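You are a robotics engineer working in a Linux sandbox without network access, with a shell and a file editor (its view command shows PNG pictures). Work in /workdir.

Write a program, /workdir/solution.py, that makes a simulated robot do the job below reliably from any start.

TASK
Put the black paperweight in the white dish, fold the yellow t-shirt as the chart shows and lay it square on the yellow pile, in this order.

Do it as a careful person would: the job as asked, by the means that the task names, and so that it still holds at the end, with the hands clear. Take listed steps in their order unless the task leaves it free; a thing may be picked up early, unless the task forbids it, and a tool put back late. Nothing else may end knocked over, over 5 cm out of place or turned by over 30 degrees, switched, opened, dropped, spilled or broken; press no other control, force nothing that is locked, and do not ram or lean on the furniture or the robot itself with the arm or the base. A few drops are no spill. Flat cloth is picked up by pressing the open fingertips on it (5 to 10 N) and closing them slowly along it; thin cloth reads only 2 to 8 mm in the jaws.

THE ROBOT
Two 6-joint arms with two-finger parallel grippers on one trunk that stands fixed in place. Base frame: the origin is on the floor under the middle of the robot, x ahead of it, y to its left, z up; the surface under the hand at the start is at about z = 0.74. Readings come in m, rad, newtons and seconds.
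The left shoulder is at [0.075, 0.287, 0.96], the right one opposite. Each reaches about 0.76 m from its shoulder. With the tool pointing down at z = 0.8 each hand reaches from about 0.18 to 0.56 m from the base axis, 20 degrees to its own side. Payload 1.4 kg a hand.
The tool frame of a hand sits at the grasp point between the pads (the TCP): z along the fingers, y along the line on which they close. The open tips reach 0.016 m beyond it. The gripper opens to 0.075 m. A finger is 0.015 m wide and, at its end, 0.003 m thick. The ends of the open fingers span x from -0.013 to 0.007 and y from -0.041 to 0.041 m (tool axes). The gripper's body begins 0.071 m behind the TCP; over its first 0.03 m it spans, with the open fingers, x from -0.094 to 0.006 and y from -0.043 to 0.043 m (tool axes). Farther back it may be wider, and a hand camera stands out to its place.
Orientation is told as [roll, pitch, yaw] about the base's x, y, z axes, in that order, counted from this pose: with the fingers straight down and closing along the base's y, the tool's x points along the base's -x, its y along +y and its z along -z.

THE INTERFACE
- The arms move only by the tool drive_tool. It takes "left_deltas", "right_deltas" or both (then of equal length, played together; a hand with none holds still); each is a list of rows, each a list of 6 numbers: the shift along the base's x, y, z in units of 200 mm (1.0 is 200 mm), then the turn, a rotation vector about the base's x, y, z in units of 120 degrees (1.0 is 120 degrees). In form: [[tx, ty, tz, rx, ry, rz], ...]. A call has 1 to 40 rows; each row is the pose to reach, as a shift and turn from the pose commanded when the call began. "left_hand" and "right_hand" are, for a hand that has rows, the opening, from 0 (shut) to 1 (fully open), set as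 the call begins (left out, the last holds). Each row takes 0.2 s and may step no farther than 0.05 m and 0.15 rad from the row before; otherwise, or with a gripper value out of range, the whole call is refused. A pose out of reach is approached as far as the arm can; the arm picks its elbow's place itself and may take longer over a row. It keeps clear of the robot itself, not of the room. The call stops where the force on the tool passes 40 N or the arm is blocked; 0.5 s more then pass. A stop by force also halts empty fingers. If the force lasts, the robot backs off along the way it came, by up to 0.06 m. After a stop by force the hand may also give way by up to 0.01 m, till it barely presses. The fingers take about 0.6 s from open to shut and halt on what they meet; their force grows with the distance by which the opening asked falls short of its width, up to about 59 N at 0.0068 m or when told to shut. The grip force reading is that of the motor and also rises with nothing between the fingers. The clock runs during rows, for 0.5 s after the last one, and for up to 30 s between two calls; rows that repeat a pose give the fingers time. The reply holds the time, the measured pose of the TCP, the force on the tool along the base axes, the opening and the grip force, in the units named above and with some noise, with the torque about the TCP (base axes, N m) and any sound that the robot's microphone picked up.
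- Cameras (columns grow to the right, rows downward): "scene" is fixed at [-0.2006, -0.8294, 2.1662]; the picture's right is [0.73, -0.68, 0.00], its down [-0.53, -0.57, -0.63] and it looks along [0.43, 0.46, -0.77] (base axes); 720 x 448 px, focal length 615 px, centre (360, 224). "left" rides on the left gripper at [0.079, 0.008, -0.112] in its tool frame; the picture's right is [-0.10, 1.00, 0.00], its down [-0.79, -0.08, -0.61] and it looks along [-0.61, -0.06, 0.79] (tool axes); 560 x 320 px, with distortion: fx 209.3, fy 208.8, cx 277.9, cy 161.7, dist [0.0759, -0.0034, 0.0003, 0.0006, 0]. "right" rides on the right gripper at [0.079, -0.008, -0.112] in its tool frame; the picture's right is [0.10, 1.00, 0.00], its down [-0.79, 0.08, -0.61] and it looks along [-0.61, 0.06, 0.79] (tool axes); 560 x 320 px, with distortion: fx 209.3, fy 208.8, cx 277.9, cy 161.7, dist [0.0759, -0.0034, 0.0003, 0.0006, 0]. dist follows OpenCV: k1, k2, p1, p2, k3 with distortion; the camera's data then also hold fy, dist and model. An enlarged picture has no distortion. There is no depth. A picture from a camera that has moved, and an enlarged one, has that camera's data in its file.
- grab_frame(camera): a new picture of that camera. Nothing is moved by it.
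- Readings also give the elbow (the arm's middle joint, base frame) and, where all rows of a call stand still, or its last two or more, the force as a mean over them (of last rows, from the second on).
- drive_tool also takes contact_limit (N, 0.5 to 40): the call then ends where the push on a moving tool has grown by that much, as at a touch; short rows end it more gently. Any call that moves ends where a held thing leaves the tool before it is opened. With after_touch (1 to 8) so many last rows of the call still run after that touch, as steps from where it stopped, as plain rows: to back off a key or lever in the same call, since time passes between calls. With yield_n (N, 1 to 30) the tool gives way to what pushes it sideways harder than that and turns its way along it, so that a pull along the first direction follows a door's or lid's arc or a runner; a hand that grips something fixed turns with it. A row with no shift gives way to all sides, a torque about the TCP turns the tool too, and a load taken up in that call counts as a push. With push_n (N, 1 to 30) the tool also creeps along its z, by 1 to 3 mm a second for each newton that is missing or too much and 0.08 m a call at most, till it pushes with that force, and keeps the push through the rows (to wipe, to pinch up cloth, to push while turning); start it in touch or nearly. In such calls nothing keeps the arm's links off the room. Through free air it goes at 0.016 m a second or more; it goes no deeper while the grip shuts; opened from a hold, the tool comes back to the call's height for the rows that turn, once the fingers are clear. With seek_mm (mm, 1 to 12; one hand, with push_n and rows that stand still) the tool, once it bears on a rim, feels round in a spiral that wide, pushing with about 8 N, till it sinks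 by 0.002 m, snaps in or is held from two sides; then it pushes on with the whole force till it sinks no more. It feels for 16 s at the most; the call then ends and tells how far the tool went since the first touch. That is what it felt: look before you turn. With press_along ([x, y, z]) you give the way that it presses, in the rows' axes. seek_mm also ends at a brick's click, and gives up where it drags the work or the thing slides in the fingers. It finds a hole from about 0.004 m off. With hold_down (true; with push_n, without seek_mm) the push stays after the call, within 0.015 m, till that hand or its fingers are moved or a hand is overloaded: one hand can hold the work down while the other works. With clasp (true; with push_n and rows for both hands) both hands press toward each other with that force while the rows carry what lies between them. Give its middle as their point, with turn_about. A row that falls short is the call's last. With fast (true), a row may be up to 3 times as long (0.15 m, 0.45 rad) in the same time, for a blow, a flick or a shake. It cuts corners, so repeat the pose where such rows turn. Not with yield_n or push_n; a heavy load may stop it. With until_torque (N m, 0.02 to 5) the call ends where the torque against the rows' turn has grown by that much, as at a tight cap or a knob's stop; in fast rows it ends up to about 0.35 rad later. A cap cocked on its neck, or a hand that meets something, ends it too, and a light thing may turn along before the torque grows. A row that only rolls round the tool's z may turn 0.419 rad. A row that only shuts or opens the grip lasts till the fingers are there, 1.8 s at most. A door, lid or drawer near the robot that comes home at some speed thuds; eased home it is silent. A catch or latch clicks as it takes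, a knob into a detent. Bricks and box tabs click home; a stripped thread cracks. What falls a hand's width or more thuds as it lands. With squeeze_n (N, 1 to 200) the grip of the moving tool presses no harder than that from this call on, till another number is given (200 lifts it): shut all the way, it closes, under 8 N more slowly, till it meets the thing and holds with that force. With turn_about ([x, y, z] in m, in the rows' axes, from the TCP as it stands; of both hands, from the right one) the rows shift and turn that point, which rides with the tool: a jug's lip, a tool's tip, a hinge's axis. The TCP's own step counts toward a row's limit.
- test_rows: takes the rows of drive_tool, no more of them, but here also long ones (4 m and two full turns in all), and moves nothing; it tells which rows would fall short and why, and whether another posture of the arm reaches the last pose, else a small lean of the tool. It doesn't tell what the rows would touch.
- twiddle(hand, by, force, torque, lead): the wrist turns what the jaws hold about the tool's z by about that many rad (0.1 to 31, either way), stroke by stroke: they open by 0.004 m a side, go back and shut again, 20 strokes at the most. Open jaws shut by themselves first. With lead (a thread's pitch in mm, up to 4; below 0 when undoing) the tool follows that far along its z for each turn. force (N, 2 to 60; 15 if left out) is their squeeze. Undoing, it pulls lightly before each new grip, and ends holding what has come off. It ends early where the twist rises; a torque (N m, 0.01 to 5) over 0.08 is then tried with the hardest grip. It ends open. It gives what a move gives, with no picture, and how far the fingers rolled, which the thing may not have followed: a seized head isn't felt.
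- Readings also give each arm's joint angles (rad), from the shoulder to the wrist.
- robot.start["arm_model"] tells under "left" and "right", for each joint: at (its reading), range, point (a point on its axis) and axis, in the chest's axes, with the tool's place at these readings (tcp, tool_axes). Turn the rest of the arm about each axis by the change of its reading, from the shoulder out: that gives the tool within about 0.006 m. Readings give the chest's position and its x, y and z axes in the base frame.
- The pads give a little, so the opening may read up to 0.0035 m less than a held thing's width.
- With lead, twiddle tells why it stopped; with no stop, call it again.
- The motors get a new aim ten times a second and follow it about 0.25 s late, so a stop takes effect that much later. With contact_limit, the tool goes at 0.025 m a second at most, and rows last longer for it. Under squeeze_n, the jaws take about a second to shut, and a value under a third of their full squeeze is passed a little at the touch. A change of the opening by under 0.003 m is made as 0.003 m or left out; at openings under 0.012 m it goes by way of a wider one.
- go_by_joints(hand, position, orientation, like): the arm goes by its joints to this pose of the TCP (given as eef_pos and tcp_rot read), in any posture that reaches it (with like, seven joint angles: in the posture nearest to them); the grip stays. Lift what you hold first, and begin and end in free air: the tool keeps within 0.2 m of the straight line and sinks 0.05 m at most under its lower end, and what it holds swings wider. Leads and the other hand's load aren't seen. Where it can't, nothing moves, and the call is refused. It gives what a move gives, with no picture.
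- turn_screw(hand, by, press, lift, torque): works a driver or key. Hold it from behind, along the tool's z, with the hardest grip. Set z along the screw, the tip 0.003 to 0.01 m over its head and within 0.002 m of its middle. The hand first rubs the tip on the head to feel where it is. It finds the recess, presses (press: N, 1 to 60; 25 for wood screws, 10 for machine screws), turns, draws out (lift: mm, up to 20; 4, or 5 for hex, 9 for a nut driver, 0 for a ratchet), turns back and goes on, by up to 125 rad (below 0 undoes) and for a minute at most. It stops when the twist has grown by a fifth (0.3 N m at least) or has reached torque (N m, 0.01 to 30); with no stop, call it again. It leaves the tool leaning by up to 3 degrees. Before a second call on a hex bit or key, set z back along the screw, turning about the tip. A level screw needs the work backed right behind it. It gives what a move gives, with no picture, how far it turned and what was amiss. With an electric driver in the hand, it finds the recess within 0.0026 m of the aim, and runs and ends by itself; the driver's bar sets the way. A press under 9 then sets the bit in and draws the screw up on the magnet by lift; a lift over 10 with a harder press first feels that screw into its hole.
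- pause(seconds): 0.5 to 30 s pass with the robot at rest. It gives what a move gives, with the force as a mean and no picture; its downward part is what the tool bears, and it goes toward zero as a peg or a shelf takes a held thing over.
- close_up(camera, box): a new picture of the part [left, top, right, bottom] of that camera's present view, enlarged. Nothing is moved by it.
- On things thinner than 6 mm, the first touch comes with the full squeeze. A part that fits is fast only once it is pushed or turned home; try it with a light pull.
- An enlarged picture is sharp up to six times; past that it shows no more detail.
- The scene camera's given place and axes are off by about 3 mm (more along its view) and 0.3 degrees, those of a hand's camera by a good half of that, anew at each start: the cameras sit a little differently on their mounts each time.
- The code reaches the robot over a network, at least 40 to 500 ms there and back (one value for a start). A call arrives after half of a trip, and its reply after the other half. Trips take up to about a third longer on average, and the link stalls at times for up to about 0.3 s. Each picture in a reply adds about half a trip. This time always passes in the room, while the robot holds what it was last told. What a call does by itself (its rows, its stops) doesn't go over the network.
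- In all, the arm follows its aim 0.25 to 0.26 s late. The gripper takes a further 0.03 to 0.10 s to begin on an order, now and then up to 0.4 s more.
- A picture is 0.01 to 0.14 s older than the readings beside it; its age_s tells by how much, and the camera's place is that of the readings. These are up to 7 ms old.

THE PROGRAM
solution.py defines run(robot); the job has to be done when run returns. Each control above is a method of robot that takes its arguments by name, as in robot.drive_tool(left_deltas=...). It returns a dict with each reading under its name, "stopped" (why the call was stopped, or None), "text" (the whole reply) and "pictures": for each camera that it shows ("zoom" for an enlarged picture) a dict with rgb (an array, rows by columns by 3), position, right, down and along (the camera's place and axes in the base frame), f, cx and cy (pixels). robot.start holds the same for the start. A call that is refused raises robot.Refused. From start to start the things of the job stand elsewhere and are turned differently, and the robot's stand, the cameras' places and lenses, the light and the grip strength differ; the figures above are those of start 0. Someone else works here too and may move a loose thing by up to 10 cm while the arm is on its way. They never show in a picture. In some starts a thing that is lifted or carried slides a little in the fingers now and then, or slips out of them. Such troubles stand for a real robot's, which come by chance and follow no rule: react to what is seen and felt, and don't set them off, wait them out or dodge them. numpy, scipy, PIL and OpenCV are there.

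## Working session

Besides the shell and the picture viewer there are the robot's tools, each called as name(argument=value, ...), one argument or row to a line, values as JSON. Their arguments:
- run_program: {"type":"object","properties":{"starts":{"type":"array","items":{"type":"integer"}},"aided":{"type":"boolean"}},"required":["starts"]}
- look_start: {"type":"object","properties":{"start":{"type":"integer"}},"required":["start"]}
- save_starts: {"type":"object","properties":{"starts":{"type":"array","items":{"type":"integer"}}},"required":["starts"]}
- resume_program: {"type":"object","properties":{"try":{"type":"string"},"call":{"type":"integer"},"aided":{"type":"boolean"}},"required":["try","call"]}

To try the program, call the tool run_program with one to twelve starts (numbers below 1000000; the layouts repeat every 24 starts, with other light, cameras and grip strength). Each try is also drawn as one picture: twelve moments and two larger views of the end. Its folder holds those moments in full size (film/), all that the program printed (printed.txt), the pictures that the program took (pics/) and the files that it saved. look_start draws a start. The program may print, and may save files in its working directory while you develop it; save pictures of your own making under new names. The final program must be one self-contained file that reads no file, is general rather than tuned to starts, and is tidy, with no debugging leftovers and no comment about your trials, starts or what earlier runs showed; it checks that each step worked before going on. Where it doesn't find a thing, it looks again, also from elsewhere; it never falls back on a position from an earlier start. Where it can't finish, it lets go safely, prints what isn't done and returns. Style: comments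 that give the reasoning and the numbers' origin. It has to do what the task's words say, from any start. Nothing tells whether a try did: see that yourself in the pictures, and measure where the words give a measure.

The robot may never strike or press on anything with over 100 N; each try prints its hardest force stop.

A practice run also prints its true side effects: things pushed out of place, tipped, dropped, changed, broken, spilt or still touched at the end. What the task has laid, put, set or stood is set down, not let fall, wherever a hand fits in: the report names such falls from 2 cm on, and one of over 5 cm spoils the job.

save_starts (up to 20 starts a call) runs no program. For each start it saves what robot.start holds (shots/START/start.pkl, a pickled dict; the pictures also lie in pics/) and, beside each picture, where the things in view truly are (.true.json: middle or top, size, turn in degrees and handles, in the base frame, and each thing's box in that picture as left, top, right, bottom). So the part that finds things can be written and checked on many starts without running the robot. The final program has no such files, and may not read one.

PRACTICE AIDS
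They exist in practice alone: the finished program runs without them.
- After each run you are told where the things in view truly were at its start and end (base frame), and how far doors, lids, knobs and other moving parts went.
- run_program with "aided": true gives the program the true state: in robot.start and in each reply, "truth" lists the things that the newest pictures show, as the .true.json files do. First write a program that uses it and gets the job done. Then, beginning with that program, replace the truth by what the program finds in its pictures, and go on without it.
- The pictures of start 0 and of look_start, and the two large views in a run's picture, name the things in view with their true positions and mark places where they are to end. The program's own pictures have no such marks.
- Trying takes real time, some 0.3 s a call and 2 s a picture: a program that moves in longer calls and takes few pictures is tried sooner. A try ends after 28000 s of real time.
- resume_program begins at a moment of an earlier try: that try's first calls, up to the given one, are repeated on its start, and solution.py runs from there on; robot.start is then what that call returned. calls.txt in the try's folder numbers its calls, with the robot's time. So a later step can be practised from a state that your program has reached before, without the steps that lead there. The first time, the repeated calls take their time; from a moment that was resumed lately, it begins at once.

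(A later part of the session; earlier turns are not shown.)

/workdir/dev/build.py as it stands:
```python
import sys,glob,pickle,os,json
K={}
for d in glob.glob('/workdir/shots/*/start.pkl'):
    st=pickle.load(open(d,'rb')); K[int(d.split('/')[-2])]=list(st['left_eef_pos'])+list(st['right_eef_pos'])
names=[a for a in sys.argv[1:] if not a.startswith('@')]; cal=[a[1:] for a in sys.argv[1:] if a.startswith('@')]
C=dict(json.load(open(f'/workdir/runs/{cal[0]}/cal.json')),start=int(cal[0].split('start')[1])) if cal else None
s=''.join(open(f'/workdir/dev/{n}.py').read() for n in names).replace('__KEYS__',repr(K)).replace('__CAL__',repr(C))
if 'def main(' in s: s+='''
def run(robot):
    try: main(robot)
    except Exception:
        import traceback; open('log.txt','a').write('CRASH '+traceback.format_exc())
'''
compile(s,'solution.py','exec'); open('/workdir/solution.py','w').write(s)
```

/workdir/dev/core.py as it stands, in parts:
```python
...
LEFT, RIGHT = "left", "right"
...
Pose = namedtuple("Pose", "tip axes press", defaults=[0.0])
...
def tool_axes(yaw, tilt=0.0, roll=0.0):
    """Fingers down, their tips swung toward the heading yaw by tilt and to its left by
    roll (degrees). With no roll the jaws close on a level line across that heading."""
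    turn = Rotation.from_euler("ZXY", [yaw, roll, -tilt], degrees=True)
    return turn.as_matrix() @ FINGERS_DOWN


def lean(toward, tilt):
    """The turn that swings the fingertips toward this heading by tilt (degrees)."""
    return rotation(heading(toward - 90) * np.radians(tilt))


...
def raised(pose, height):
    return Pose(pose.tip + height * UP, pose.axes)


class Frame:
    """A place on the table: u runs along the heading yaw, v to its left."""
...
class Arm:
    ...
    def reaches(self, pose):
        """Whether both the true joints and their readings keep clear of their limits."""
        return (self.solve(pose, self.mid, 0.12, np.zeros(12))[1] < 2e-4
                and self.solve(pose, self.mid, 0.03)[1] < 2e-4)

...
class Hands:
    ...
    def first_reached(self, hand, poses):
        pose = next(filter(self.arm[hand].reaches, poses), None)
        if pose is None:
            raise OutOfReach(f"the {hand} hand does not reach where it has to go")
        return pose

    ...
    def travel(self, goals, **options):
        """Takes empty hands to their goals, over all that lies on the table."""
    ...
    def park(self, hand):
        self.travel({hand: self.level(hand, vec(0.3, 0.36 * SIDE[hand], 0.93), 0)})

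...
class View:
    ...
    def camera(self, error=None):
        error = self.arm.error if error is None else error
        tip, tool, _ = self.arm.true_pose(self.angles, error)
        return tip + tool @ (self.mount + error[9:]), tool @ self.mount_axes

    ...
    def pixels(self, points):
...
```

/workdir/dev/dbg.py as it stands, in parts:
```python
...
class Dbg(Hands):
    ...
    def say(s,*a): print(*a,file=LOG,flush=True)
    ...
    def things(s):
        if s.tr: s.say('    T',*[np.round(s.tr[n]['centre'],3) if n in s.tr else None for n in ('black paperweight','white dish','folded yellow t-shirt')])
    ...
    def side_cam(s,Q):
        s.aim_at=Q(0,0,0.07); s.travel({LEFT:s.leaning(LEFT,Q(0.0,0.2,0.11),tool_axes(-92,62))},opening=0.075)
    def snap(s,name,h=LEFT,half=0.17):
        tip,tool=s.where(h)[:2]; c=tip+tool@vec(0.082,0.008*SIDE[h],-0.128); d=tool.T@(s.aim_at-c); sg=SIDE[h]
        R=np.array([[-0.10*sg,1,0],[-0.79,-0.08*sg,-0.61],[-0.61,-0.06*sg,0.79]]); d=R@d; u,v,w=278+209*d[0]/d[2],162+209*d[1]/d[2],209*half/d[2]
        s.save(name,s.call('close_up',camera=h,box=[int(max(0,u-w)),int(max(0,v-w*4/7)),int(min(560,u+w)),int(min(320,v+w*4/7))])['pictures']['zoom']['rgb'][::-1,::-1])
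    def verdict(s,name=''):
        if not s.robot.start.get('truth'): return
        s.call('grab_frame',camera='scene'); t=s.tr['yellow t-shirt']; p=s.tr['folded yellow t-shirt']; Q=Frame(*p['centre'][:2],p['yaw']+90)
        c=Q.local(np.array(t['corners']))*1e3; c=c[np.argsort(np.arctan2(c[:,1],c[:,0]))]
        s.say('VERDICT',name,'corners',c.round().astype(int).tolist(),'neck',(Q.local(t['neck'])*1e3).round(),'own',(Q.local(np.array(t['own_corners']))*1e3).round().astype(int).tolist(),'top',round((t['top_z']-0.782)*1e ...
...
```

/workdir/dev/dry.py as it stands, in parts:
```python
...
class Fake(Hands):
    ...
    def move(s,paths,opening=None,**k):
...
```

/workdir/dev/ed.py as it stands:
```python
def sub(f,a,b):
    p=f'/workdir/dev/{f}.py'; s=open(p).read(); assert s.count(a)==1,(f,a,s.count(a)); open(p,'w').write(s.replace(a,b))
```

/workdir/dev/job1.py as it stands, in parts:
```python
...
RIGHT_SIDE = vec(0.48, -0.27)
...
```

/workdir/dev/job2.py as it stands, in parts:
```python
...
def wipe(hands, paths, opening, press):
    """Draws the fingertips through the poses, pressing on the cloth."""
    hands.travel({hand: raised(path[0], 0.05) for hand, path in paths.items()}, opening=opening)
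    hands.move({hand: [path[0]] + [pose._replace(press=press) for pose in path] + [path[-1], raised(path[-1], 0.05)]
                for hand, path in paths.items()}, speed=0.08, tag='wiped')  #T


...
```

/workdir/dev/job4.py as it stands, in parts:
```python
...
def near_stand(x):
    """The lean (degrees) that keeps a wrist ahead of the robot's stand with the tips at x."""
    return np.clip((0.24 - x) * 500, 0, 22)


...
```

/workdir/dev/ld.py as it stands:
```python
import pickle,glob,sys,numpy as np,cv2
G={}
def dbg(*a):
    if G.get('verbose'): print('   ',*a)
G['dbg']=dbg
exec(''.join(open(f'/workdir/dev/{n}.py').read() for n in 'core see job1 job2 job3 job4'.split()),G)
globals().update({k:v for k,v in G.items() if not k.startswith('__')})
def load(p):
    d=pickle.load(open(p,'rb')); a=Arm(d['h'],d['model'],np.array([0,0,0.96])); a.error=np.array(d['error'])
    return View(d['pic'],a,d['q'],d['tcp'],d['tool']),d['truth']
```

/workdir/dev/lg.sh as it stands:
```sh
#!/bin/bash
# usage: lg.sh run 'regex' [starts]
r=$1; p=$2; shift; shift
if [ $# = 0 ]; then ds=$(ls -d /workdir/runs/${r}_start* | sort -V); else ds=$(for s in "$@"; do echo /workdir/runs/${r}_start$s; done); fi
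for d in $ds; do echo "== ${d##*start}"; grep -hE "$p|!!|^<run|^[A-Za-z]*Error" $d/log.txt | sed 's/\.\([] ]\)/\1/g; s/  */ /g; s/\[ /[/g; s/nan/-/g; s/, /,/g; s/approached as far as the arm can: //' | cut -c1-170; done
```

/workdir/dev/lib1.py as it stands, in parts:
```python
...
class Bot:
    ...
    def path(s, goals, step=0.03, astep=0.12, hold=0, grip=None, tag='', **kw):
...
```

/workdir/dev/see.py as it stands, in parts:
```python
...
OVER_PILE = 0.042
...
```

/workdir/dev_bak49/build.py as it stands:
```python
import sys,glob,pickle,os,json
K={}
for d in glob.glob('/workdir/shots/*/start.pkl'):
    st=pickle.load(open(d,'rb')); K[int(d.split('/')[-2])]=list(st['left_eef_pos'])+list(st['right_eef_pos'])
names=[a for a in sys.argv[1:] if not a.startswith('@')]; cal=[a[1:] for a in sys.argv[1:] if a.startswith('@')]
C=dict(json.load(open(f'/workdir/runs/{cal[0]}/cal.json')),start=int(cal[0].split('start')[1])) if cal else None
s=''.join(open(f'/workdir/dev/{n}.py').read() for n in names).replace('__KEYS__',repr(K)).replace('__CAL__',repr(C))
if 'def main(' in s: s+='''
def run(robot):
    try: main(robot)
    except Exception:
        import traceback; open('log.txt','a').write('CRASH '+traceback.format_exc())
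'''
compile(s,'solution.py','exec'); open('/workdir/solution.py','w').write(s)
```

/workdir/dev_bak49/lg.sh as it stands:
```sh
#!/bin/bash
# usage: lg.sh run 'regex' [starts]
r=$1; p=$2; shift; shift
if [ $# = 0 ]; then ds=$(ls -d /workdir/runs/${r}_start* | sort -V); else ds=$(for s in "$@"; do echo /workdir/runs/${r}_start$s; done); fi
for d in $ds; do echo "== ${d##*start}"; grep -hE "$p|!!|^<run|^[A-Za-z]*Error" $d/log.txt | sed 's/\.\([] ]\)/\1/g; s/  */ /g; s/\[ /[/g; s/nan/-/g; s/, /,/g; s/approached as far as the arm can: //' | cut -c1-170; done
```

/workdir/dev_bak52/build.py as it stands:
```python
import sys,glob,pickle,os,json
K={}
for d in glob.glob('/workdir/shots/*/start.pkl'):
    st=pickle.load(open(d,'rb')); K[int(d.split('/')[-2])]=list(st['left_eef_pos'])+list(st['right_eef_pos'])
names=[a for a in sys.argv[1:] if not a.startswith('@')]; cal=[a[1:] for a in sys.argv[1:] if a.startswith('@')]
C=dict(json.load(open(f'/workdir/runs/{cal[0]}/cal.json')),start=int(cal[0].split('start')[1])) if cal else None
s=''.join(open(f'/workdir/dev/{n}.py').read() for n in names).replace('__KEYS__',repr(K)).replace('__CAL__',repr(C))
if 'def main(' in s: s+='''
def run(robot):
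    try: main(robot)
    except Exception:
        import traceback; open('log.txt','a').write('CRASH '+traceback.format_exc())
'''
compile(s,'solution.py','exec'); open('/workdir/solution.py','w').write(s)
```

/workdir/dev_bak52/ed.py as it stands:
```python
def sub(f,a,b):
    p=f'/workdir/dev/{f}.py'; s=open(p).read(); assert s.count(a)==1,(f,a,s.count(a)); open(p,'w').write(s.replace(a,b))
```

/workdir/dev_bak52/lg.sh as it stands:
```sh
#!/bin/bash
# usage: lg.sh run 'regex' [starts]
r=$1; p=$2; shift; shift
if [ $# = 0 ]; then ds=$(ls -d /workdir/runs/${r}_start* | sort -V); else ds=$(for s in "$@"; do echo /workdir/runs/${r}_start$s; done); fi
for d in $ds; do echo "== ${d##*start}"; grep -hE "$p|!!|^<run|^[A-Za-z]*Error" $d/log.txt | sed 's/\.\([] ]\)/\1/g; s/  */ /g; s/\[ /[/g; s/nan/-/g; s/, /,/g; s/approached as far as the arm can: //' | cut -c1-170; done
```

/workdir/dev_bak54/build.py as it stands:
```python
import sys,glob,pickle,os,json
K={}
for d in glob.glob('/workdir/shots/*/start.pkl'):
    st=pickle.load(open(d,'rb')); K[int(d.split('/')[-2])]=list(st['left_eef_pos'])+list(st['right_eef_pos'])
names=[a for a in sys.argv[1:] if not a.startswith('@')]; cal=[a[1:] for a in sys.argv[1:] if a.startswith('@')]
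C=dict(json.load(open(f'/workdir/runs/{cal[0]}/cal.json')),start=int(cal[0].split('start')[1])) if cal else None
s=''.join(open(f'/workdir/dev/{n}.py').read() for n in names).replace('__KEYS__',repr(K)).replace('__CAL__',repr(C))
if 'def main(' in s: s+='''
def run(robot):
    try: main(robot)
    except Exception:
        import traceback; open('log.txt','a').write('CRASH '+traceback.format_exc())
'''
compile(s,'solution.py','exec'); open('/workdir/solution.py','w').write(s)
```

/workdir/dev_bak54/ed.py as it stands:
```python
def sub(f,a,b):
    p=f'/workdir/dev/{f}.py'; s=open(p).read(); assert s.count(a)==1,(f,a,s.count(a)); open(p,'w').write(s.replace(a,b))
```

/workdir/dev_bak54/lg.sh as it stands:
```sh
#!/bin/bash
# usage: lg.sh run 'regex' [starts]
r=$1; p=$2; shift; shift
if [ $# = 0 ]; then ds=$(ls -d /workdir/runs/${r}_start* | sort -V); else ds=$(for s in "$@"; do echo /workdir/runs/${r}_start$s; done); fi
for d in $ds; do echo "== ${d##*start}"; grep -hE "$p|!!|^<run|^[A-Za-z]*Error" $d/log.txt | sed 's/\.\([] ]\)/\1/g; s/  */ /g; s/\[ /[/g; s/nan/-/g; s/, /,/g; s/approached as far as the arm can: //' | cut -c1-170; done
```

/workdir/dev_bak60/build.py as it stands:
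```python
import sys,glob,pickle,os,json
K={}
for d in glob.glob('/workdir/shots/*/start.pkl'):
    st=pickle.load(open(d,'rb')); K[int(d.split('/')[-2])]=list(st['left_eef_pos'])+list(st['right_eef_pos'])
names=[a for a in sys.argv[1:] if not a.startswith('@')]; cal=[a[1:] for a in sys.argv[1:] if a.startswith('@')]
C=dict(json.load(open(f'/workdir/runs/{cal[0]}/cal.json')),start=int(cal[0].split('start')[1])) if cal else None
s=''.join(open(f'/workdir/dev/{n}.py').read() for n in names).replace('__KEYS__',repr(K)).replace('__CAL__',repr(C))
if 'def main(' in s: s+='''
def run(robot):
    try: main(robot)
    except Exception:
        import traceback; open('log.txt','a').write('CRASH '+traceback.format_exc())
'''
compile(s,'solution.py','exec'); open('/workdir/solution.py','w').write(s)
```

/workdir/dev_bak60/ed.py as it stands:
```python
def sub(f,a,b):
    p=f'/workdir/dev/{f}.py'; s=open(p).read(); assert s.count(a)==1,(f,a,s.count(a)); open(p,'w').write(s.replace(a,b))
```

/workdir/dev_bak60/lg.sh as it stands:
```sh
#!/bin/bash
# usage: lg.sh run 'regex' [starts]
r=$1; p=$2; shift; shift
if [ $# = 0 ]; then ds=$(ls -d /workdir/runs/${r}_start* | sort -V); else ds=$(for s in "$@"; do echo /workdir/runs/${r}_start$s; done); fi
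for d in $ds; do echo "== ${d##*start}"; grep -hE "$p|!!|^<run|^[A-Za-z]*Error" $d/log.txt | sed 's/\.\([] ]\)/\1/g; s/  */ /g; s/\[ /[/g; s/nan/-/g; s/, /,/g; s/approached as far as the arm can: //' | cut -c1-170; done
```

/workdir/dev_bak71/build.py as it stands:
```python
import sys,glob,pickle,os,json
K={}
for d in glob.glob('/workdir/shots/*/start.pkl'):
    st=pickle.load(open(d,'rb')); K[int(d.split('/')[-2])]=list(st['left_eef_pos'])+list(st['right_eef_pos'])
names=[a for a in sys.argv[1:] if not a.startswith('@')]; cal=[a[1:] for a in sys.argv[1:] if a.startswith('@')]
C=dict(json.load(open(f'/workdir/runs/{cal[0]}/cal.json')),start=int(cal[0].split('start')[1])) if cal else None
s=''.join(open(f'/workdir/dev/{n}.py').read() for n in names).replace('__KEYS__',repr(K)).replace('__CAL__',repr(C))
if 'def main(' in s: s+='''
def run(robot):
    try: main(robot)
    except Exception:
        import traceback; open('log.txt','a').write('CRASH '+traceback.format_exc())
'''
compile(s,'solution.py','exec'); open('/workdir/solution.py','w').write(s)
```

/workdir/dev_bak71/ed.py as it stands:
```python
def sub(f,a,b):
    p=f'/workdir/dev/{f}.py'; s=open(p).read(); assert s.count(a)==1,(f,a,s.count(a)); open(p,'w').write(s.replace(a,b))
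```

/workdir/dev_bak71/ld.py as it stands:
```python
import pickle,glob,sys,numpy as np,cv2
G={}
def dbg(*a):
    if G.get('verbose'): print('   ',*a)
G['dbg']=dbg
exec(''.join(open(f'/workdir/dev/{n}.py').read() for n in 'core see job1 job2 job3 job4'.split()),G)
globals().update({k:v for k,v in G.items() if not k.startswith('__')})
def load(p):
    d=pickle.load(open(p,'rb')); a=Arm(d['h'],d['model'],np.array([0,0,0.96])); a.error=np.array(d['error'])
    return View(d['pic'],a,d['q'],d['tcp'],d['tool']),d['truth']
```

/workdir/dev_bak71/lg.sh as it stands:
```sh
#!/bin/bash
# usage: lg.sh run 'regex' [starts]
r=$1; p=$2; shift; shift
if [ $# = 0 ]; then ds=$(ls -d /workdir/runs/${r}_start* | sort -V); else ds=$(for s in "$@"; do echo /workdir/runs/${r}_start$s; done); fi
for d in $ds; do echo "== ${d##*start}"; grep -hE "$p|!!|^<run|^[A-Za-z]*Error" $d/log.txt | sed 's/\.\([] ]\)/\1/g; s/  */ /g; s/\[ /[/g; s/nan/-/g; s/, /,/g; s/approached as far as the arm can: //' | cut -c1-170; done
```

View /tmp/d121b.png

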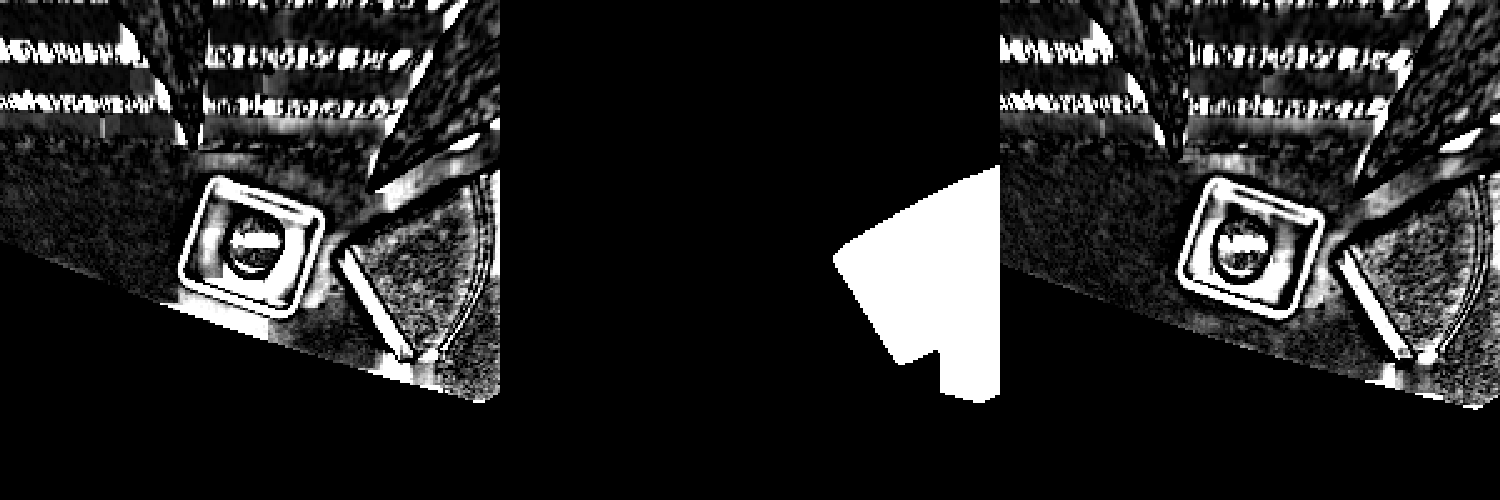

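```bash
cd /workdir/dev; cat > e35.py <<'EOF'
from ed import sub
sub('see','''    white = np.log(image.min(2) + 5)
''','''    white = np.log(image.min(2) + 5)
    # Left black, what lies outside the picture would make a bright line of the table beside it.
    white[cv2.erode(image.max(2), np.ones((3, 3))) == 0] = white.max()
''')
EOF
cp see.py /tmp/see_old.py; PYTHONPATH=. python3 e35.py
cat > /tmp/d8.py <<'EOF'
import sys; sys.path.insert(0,'/workdir/dev')
import ld
from ld import *
from multiprocessing import Pool
O=dict(G); exec(open('/tmp/see_old.py').read(),O)
S=[]
def rec(*a): S.append(a)
G['dbg']=rec; O['dbg']=rec
def f(p):
    d=pickle.load(open(p,'rb'))
    if 'white dish' not in d['truth']: return
    v,t=load(p); n=int(p.split('/')[-1][:3])
    c=np.array(t['white dish']['centre']); cam=v.camera()[0]
    loaded=n==28 and np.linalg.norm(cam-c)<0.22
    px=v.pixels(c)
    if not(30<px[0]<530 and 20<px[1]<300): return
    out=[]
    for F in O['find_dish'],G['find_dish']:
        S.clear(); F(v,RIGHT_SIDE,0.3) if n==15 else F(v,c+(0.003,0.001,0),0.11 if loaded else 0.13,loaded)
        out+= [np.nan if S[0][1] is None else round(float(np.linalg.norm((S[0][1]-c)[:2])*1e3)),float(S[0][2])]
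    return p[14:],'far' if n==15 else 'loaded' if loaded else 'near',out
ps=[p for n in (15,17,28,35) for r in ('052','053','054','060','071','072') for p in sorted(glob.glob(f'/workdir/runs/{r}_start*/{n:03d}_right.pkl'))]
with Pool(2) as P: R=[r for r in P.map(f,ps) if r]
for k in 'far','near','loaded':
    X=np.array([r[2] for r in R if r[1]==k]); print(k,len(X),'err pct',np.nanpercentile(X[:,[0,2]],[50,90,100],axis=0).T.tolist(),'score pct',np.percentile(X[:,[1,3]],[0,10,50],axis=0).T.round(3).tolist())
    for r in R:
        if r[1]==k and not r[2][2]<10: print('   ',r)
EOF
timeout 560 python3 /tmp/d8.py
```

```text
far 66 err pct [[7.0, 11.0, 15.0], [7.0, 11.0, 15.0]] score pct [[0.049, 0.068, 0.09], [0.049, 0.07, 0.092]]
    ('052_start26/015_right.pkl', 'far', [10, 0.093, 10, 0.093])
    ('052_start27/015_right.pkl', 'far', [11, 0.071, 11, 0.071])
    ('053_start51/015_right.pkl', 'far', [15, 0.065, 15, 0.065])
    ('054_start72/015_right.pkl', 'far', [10, 0.098, 10, 0.098])
    ('054_start74/015_right.pkl', 'far', [14, 0.087, 14, 0.087])
    ('054_start77/015_right.pkl', 'far', [13, 0.077, 13, 0.077])
    ('071_start37/015_right.pkl', 'far', [10, 0.065, 10, 0.065])
    ('072_start122/015_right.pkl', 'far', [12, 0.093, 12, 0.093])
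    ('072_start123/015_right.pkl', 'far', [11, 0.075, 11, 0.075])
    ('072_start125/015_right.pkl', 'far', [13, 0.069, 13, 0.069])
    ('072_start37/015_right.pkl', 'far', [12, 0.063, 12, 0.063])
near 139 err pct [[3.0, 7.0, 10.0], [3.0, 7.0, 10.0]] score pct [[0.056, 0.09, 0.106], [0.056, 0.096, 0.11]]
    ('052_start29/035_right.pkl', 'near', [10, 0.056, 10, 0.056])
loaded 67 err pct [[4.0, 11.799999999999997, 112.0], [3.0, 8.0, 10.0]] score pct [[0.055, 0.061, 0.076], [0.055, 0.066, 0.087]]
    ('071_start37/028_right.pkl', 'loaded', [9, 0.08, 10, 0.089])
```

```bash
cd /workdir/dev; cat > e36.py <<'EOF'
from ed import sub
sub('see','''    # The dish scores 0.08 to 0.12 and the chart's lines of text up to 0.04. Where a side
    # may be missing, a place beside the true one scores up to 0.08.
    return best[1] if best[0] > (0.085 if partly_hidden else 0.047) else None''','''    # The dish scores 0.08 to 0.12. The chart's lines of text score up to 0.04, and up to
    # 0.055 where a side may be missing.
    return best[1] if best[0] > (0.075 if partly_hidden else 0.047) else None''')
EOF
PYTHONPATH=. python3 e36.py; cd ..; python3 - <<'EOF'
import pickle,glob,numpy as np,sys
sys.path.insert(0,'/workdir/dev')
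for r in '060','071','072':
  for d in sorted(glob.glob(f'/workdir/runs/{r}_start*')):
    t=pickle.load(open(sorted(glob.glob(d+'/*.pkl'))[-1],'rb'))['truth']
    s=t['yellow t-shirt']; p=t['folded yellow t-shirt']
    if d.endswith('start120'): print(s,p)
    c=np.array(s['corners'])[:,:2]
    print(d[14:],s.get('size'),s.get('yaw'),p.get('size'),p.get('yaw'))
EOF
```

```text
060_start100 None None [0.189, 0.229, 0.021] -89.0
060_start101 None None [0.189, 0.229, 0.021] -88.0
060_start102 None None [0.189, 0.229, 0.021] -92.0
060_start103 None None [0.189, 0.229, 0.021] -90.0
060_start104 None None [0.189, 0.229, 0.021] -84.0
060_start105 None None [0.189, 0.229, 0.021] -93.0
060_start106 None None [0.189, 0.229, 0.021] -88.0
060_start107 None None [0.189, 0.229, 0.021] -90.0
060_start96 None None [0.189, 0.229, 0.021] -92.0
060_start97 None None [0.189, 0.229, 0.021] -90.0
060_start98 None None [0.189, 0.229, 0.021] -86.0
060_start99 None None [0.189, 0.229, 0.021] -94.0
071_start36 None None [0.189, 0.229, 0.021] -83.0
071_start37 None None [0.189, 0.229, 0.021] -84.0
071_start38 None None [0.189, 0.229, 0.021] -81.0
071_start39 None None [0.189, 0.229, 0.021] -96.0
071_start40 None None [0.189, 0.229, 0.021] -85.0
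071_start41 None None [0.189, 0.229, 0.021] -89.0
071_start42 None None [0.189, 0.229, 0.021] -96.0
071_start43 None None [0.189, 0.229, 0.021] -90.0
071_start44 None None [0.189, 0.229, 0.021] -88.0
071_start45 None None [0.189, 0.229, 0.021] -90.0
071_start46 None None [0.189, 0.229, 0.021] -84.0
071_start47 None None [0.189, 0.229, 0.021] -86.0
{'name': 'yellow t-shirt', 'centre': [0.409, -0.25, 0.795], 'corners': [[0.309, -0.327, 0.802], [0.518, -0.334, 0.786], [0.518, -0.168, 0.799], [0.313, -0.164, 0.798]], 'top_z': 0.817, 'own_corners': [[0.506, -0.226, 0.791], [0.487, -0.323, 0.783], [0.465, -0.192, 0.803], [0.47, -0.263, 0.791]], 'lies_open': 0.27, 'neck': [0.525, -0.243, 0.787]} {'name': 'folded yellow t-shirt', 'centre': [0.411, -0.255, 0.771], 'size': [0.189, 0.229, 0.021], 'yaw': -92.0, 'tilt': 0, 'foot_top_z': [0.761, 0.782]}
072_start120 None None [0.189, 0.229, 0.021] -92.0
072_start121 None None [0.189, 0.229, 0.021] -90.0
072_start122 None None [0.189, 0.229, 0.021] -86.0
072_start123 None None [0.189, 0.229, 0.021] -94.0
072_start124 None None [0.189, 0.229, 0.021] -89.0
072_start125 None None [0.189, 0.229, 0.021] -88.0
072_start126 None None [0.189, 0.229, 0.021] -92.0
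072_start127 None None [0.189, 0.229, 0.021] -90.0
072_start36 None None [0.189, 0.229, 0.021] -90.0
072_start37 None None [0.189, 0.229, 0.021] -84.0
072_start39 None None [0.189, 0.229, 0.021] -92.0
072_start40 None None [0.189, 0.229, 0.021] -85.0
```

```bash
cd /workdir; dev/lg.sh 072 'package|strip \[' | cut -c1-150
```

```text
== 36
 strip [85 85 85 85 86 87 89 91] [92 - 91 90 88 87 86 86] [176 - 176 175 174 173 175 177] 1.0 0.004
 package [88 87 89 88] [95 93 90 85] fold [-5 -0 -1] 0.84 4.0
 package [96 93 87 87] [86 87 87 90] fold [-1 1 -0] 0.71 175.8
== 37
 strip [86 86 85 85 86 87 91 94] [82 - 83 82 81 81 - 80] [168 - 167 167 168 168 - 174] 1.0 0.0
 package [87 87 88 88] [86 83 82 82] fold [-7 -1 -1] 0.81 3.9
 package [85 81 82 82] [85 86 89 89] fold [-3 1 0] 0.56 179.1
== 39
 strip [84 83 82 81 80 77 77 76] [83 - 87 89 91 95 97 102] [168 - 169 170 171 173 173 177] 1.0 0.005
 package [86 87 88 89] [87 85 83 83] fold [-8 -3 -4] 0.77 1.6
 package [82 84 86 85] [85 86 88 89] fold [-5 1 0] 0.91 172.5
 package [81 83 85 84] [85 86 88 90] fold [-5 1 2] 0.79 169.6
== 40
 strip [75 75 77 80 80 75 73 72] [84 84 85 89 94 100 105 114] [159 159 162 169 174 175 179 186] 1.0 -0.007
 strip [71 73 76 80 81 81 80 81] [83 84 84 87 90 94 95 103] [154 156 160 166 171 175 175 184] 1.0 0.015
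 package [86 87 88 89] [87 85 88 91] fold [-8 -2 -1] 0.95 -1.2
 package [89 88 90 90] [86 86 89 91] fold [-4 2 4] 0.94 182.9
== 120
 strip [84 85 85 85 84 83 83 81] [84 83 83 83 84 85 87 90] [168 168 168 167 168 169 170 171] 1.0 0.003
 package [85 87 88 88] [82 77 78 78] fold [-7 -1 -1] 0.73 1.8
 package [85 85 81 80] [86 86 88 89] fold [-5 1 -1] 0.79 175.5
 package [84 86 84 80] [85 84 88 89] fold [-4 0 -0] 0.66 178.9
 package [83 86 85 81] [85 84 88 91] fold [-3 -1 -2] 0.6 181.0
== 121
 strip [84 84 85 84 85 85 87 87] [87 - 85 85 85 85 - 84] [171 - 170 169 170 170 - 171] 1.0 0.004
 strip [78 78 79 78 78 78 80 79] [93 - 92 92 92 91 - 91] [171 - 171 170 170 169 - 170] 1.0 0.001
 package [86 87 89 88] [87 86 83 79] fold [-4 -2 -3] 0.86 0.3
 package [87 87 83 80] [86 87 89 89] fold [-2 -0 -2] 0.84 176.7
== 122
 strip [81 83 84 84 84 82 81 81] [82 - 83 86 89 93 - 104] [163 - 167 170 174 175 - 184] 1.0 -0.009
 strip [77 80 82 83 84 83 83 84] [83 - 85 87 89 91 - 98] [160 - 168 169 173 174 - 182] 1.0 0.012
 !![102] STOP stopped in row 1 (left hand): the force on the tool passed its limit at 40 N (the readings are from after the stop); the commanded pose 
 package [86 87 88 89] [87 85 87 90] fold [-3 1 -2] 0.92 -1.9
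 package [87 87 90 91] [88 85 88 90] fold [-1 5 3] 0.86 178.4
== 123
 strip [84 85 85 85 85 83 80 79] [84 84 82 82 83 85 - 90] [168 169 167 167 168 168 - 169] 1.0 0.004
 strip [83 84 83 82 81 80 79 79] [85 - 85 86 87 88 - 90] [168 - 168 168 168 168 - 169] 1.0 0.002
 package [87 87 88 89] [82 77 77 77] fold [-6 -2 -0] 0.72 -2.8
 package [85 88 88 84] [86 86 88 88] fold [-2 1 2] 0.86 174.6
== 124
 strip [76 77 81 82 81 78 78 77] [84 82 84 86 88 91 93 97] [160 160 165 167 169 169 170 174] 1.0 0.004
 strip [75 78 80 81 79 78 79 80] [84 83 86 88 90 90 91 94] [159 161 166 169 169 169 170 174] 1.0 0.001
 !![92] STOP stopped in row 1 (right hand): the held thing left the tool; the commanded pose is now the measured one
 !![92] stopped in row 1 (right hand): the held thing left the tool; the commanded pose is now the measured one
 package [85 87 88 88] [84 78 80 81] fold [-3 -1 -3] 0.74 -2.2
 package [80 81 82 83] [86 85 87 89] fold [-1 1 -1] 0.74 179.7
 package [77 79 83 83] [86 84 88 89] fold [-5 0 -2] 0.77 181.5
== 125
 strip [78 77 77 78 78 77 79 85] [82 - 88 89 91 94 - 98] [161 - 165 168 169 171 - 182] 1.0 0.006
 package [88 87 88 90] [87 88 92 96] fold [-4 1 -3] 0.67 3.9
 package [82 84 88 90] [86 87 88 89] fold [2 8 10] 0.75 177.1
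 package [83 83 88 89] [85 86 89 89] fold [-4 0 1] 0.75 178.4
== 126
 strip [84 85 85 85 83 79 75 74] [82 82 82 82 85 89 - 98] [166 166 167 167 168 168 - 171] 1.0 0.003
 strip [83 83 82 82 81 78 77 77] [82 83 85 86 87 89 - 94] [165 166 167 168 168 167 - 171] 1.0 -0.002
 package [87 86 87 88] [85 84 81 80] fold [-3 -0 -2] 0.81 -1.7
 package [84 82 80 82] [85 85 88 89] fold [2 3 2] 0.75 175.0
== 127
 strip [84 85 85 85 85 85 87 90] [- - 84 82 84 86 - 92] [- - 169 167 169 171 - 182] 1.0 -0.002
 strip [66 68 70 71 73 73 76 78] [- - 101 98 98 99 99 102] [- - 171 169 171 172 175 181] 1.0 0.014
 package [86 87 88 88] [91 90 86 88] fold [-8 -1 -2] 0.94 5.8
 package [85 85 88 88] [85 85 88 90] fold [-5 2 3] 0.94 178.1
 package [83 85 88 88] [85 84 87 90] fold [-5 -0 0] 0.95 178.9
```

```bash
cd /workdir; python3 - <<'EOF'
import cv2,glob,numpy as np
ims=[]
for s in 124,126,121,125,40,122,127,123:
    im=cv2.imread(sorted(glob.glob(f'/workdir/runs/072_start{s}/*_laid.png'))[-1]); im=cv2.resize(im,(640,366)); cv2.putText(im,str(s),(5,25),0,0.9,(0,0,255),2); ims.append(im[20:320])
cv2.imwrite('/tmp/side072.png',np.vstack([np.hstack(ims[i:i+2]) for i in range(0,8,2)]))
EOF
```

```text
(no output)
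```

View /tmp/side072.png

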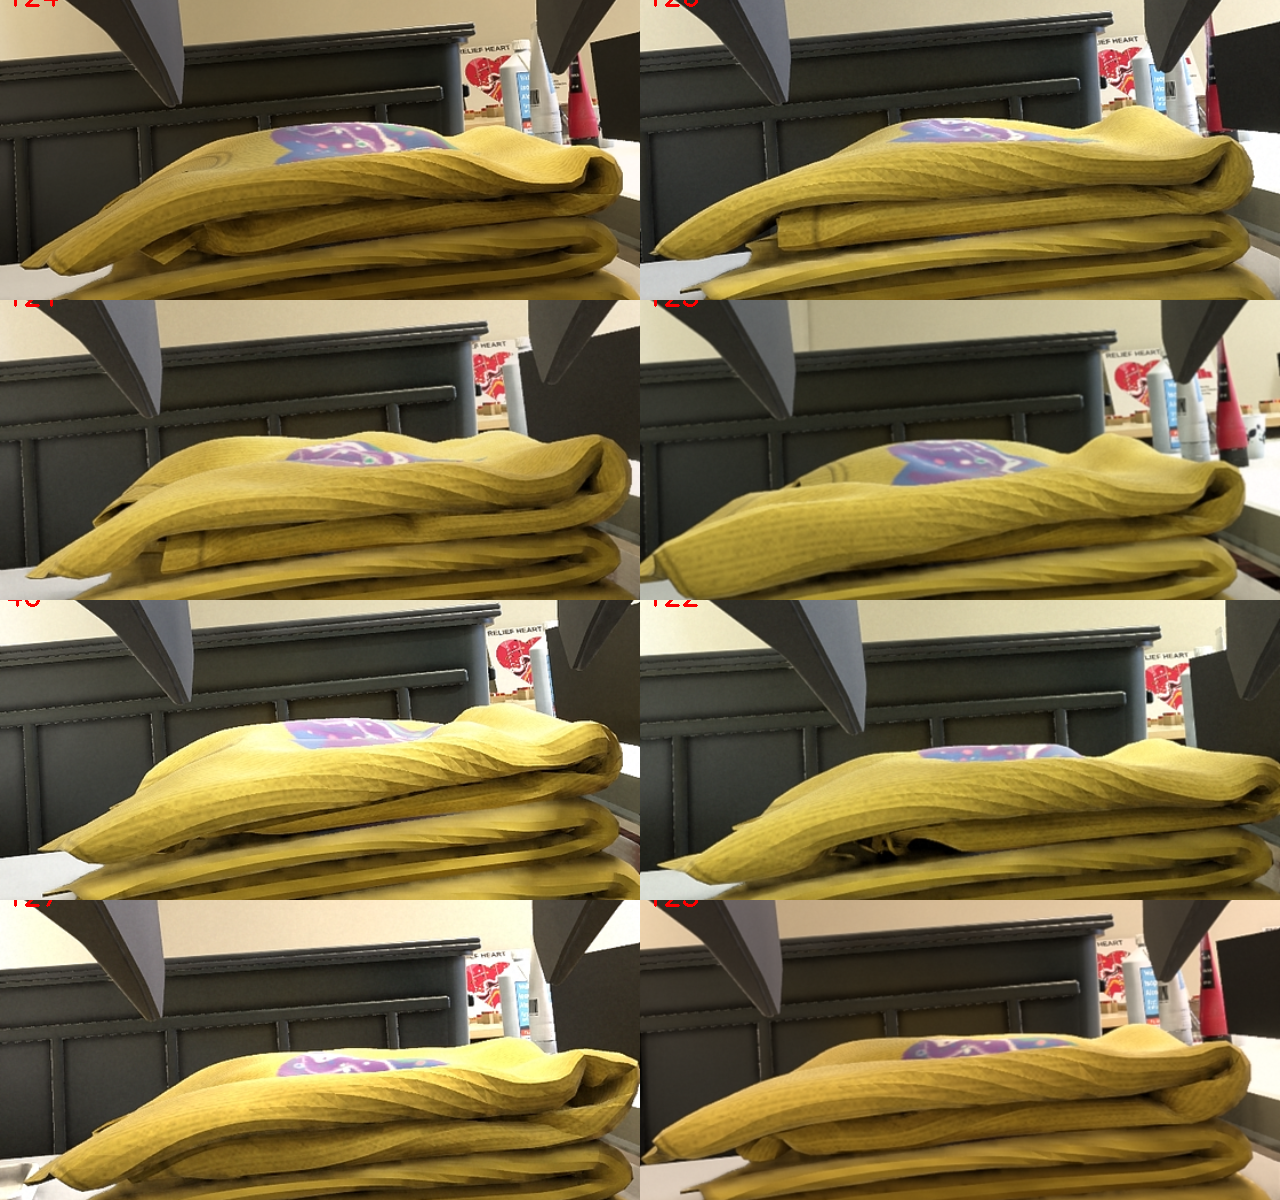

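```bash
cd /workdir/dev; cat > xp.py <<'EOF'


_lay=lay_on_pile
def lay_on_pile(hands, package, pile):
    try: _lay(hands, package, pile)
    except Trouble as e: hands.say('CRASH',e); return
    Q=Frame(*json.load(open('cal.json'))['laid'])
    def at(u,v,h,yaw=72,tilt=25):
        tip=Q(u,v,OVER_PILE+h)
        return hands.first_reached(RIGHT,(Pose(tip,lean(Q.yaw,m)@tool_axes(Q.yaw+yaw,tilt)) for m in np.arange(-near_stand(tip[0]-0.02),60,2.5)))
    for v in 0,-0.04,0.04:
        p=at(-0.075,v,0.014)
        hands.travel({RIGHT:raised(p,0.05)},opening=0.02)
        hands.move({RIGHT:[p,p._replace(press=5),p,raised(p,0.05)]},speed=0.08,tag='pat')
    hands.verdict('pat')
    wipe(hands,{RIGHT:[at(-0.055,0,0.02),at(-0.1,0,0.02)]},0,1.5); hands.verdict('back')
    hands.park(RIGHT); hands.side_cam(Q); hands.snap('back',half=0.15); hands.park(LEFT)
    wipe(hands,{RIGHT:[at(-0.085,0,0.02),at(-0.045,0,0.02)]},0,1.5); hands.verdict('forth')
    hands.things()
EOF
cd ..; python3 dev/build.py core see dbg job1 job2 job3 job4 xp job5; cat > /tmp/t.py <<'EOF'
import sys; sys.path.insert(0,'/workdir/dev'); sys.argv=['x']
exec(open('/workdir/dev/dry.py').read().split("if __name__")[0])
c=json.load(open('/workdir/runs/072_start36/cal.json')); hands=Fake(c)
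for x in 0.3,0.35,0.42:
  for y in -0.25,-0.3,-0.39:
    Q=Frame(x,y,0)
    def at(u,v,h,yaw=72,tilt=25):
        tip=Q(u,v,OVER_PILE+h)
        for m in np.arange(-near_stand(tip[0]-0.02),60,2.5):
            if hands.arm[RIGHT].reaches(Pose(tip,lean(Q.yaw,m)@tool_axes(Q.yaw+yaw,tilt))): return round(m)
    print(x,y,[at(u,v,0.02) for u,v in ((-0.075,0),(-0.075,0.04),(-0.075,-0.04),(-0.1,0),(-0.045,0))])
EOF
python3 /tmp/t.py
```

```text
0.3 -0.25 [-18, -18, -18, -22, -2]
0.3 -0.3 [-18, -18, -18, -22, -2]
0.3 -0.39 [-18, -18, -18, -22, -2]
0.35 -0.25 [0, 0, 0, -5, 0]
0.35 -0.3 [0, 0, 0, -5, 0]
0.35 -0.39 [0, 0, None, -5, 0]
0.42 -0.25 [0, 0, 0, 0, 0]
0.42 -0.3 [0, 0, 0, 0, 0]
0.42 -0.39 [0, 0, 0, 0, 0]
```

```bash
cd /workdir; python3 - <<'EOF'
p='/workdir/dev/xp.py'; s=open(p).read()
s=s.replace("tool_axes(Q.yaw+yaw,tilt)) for m in np.arange(-near_stand(tip[0]-0.02),60,2.5)))","tool_axes(Q.yaw+y,tilt)) for y in (yaw,50) for m in np.arange(-near_stand(tip[0]-0.02),30,2.5)))")
open(p,'w').write(s)
EOF
python3 dev/build.py core see dbg job1 job2 job3 job4 xp job5
```

```text
(no output)
```

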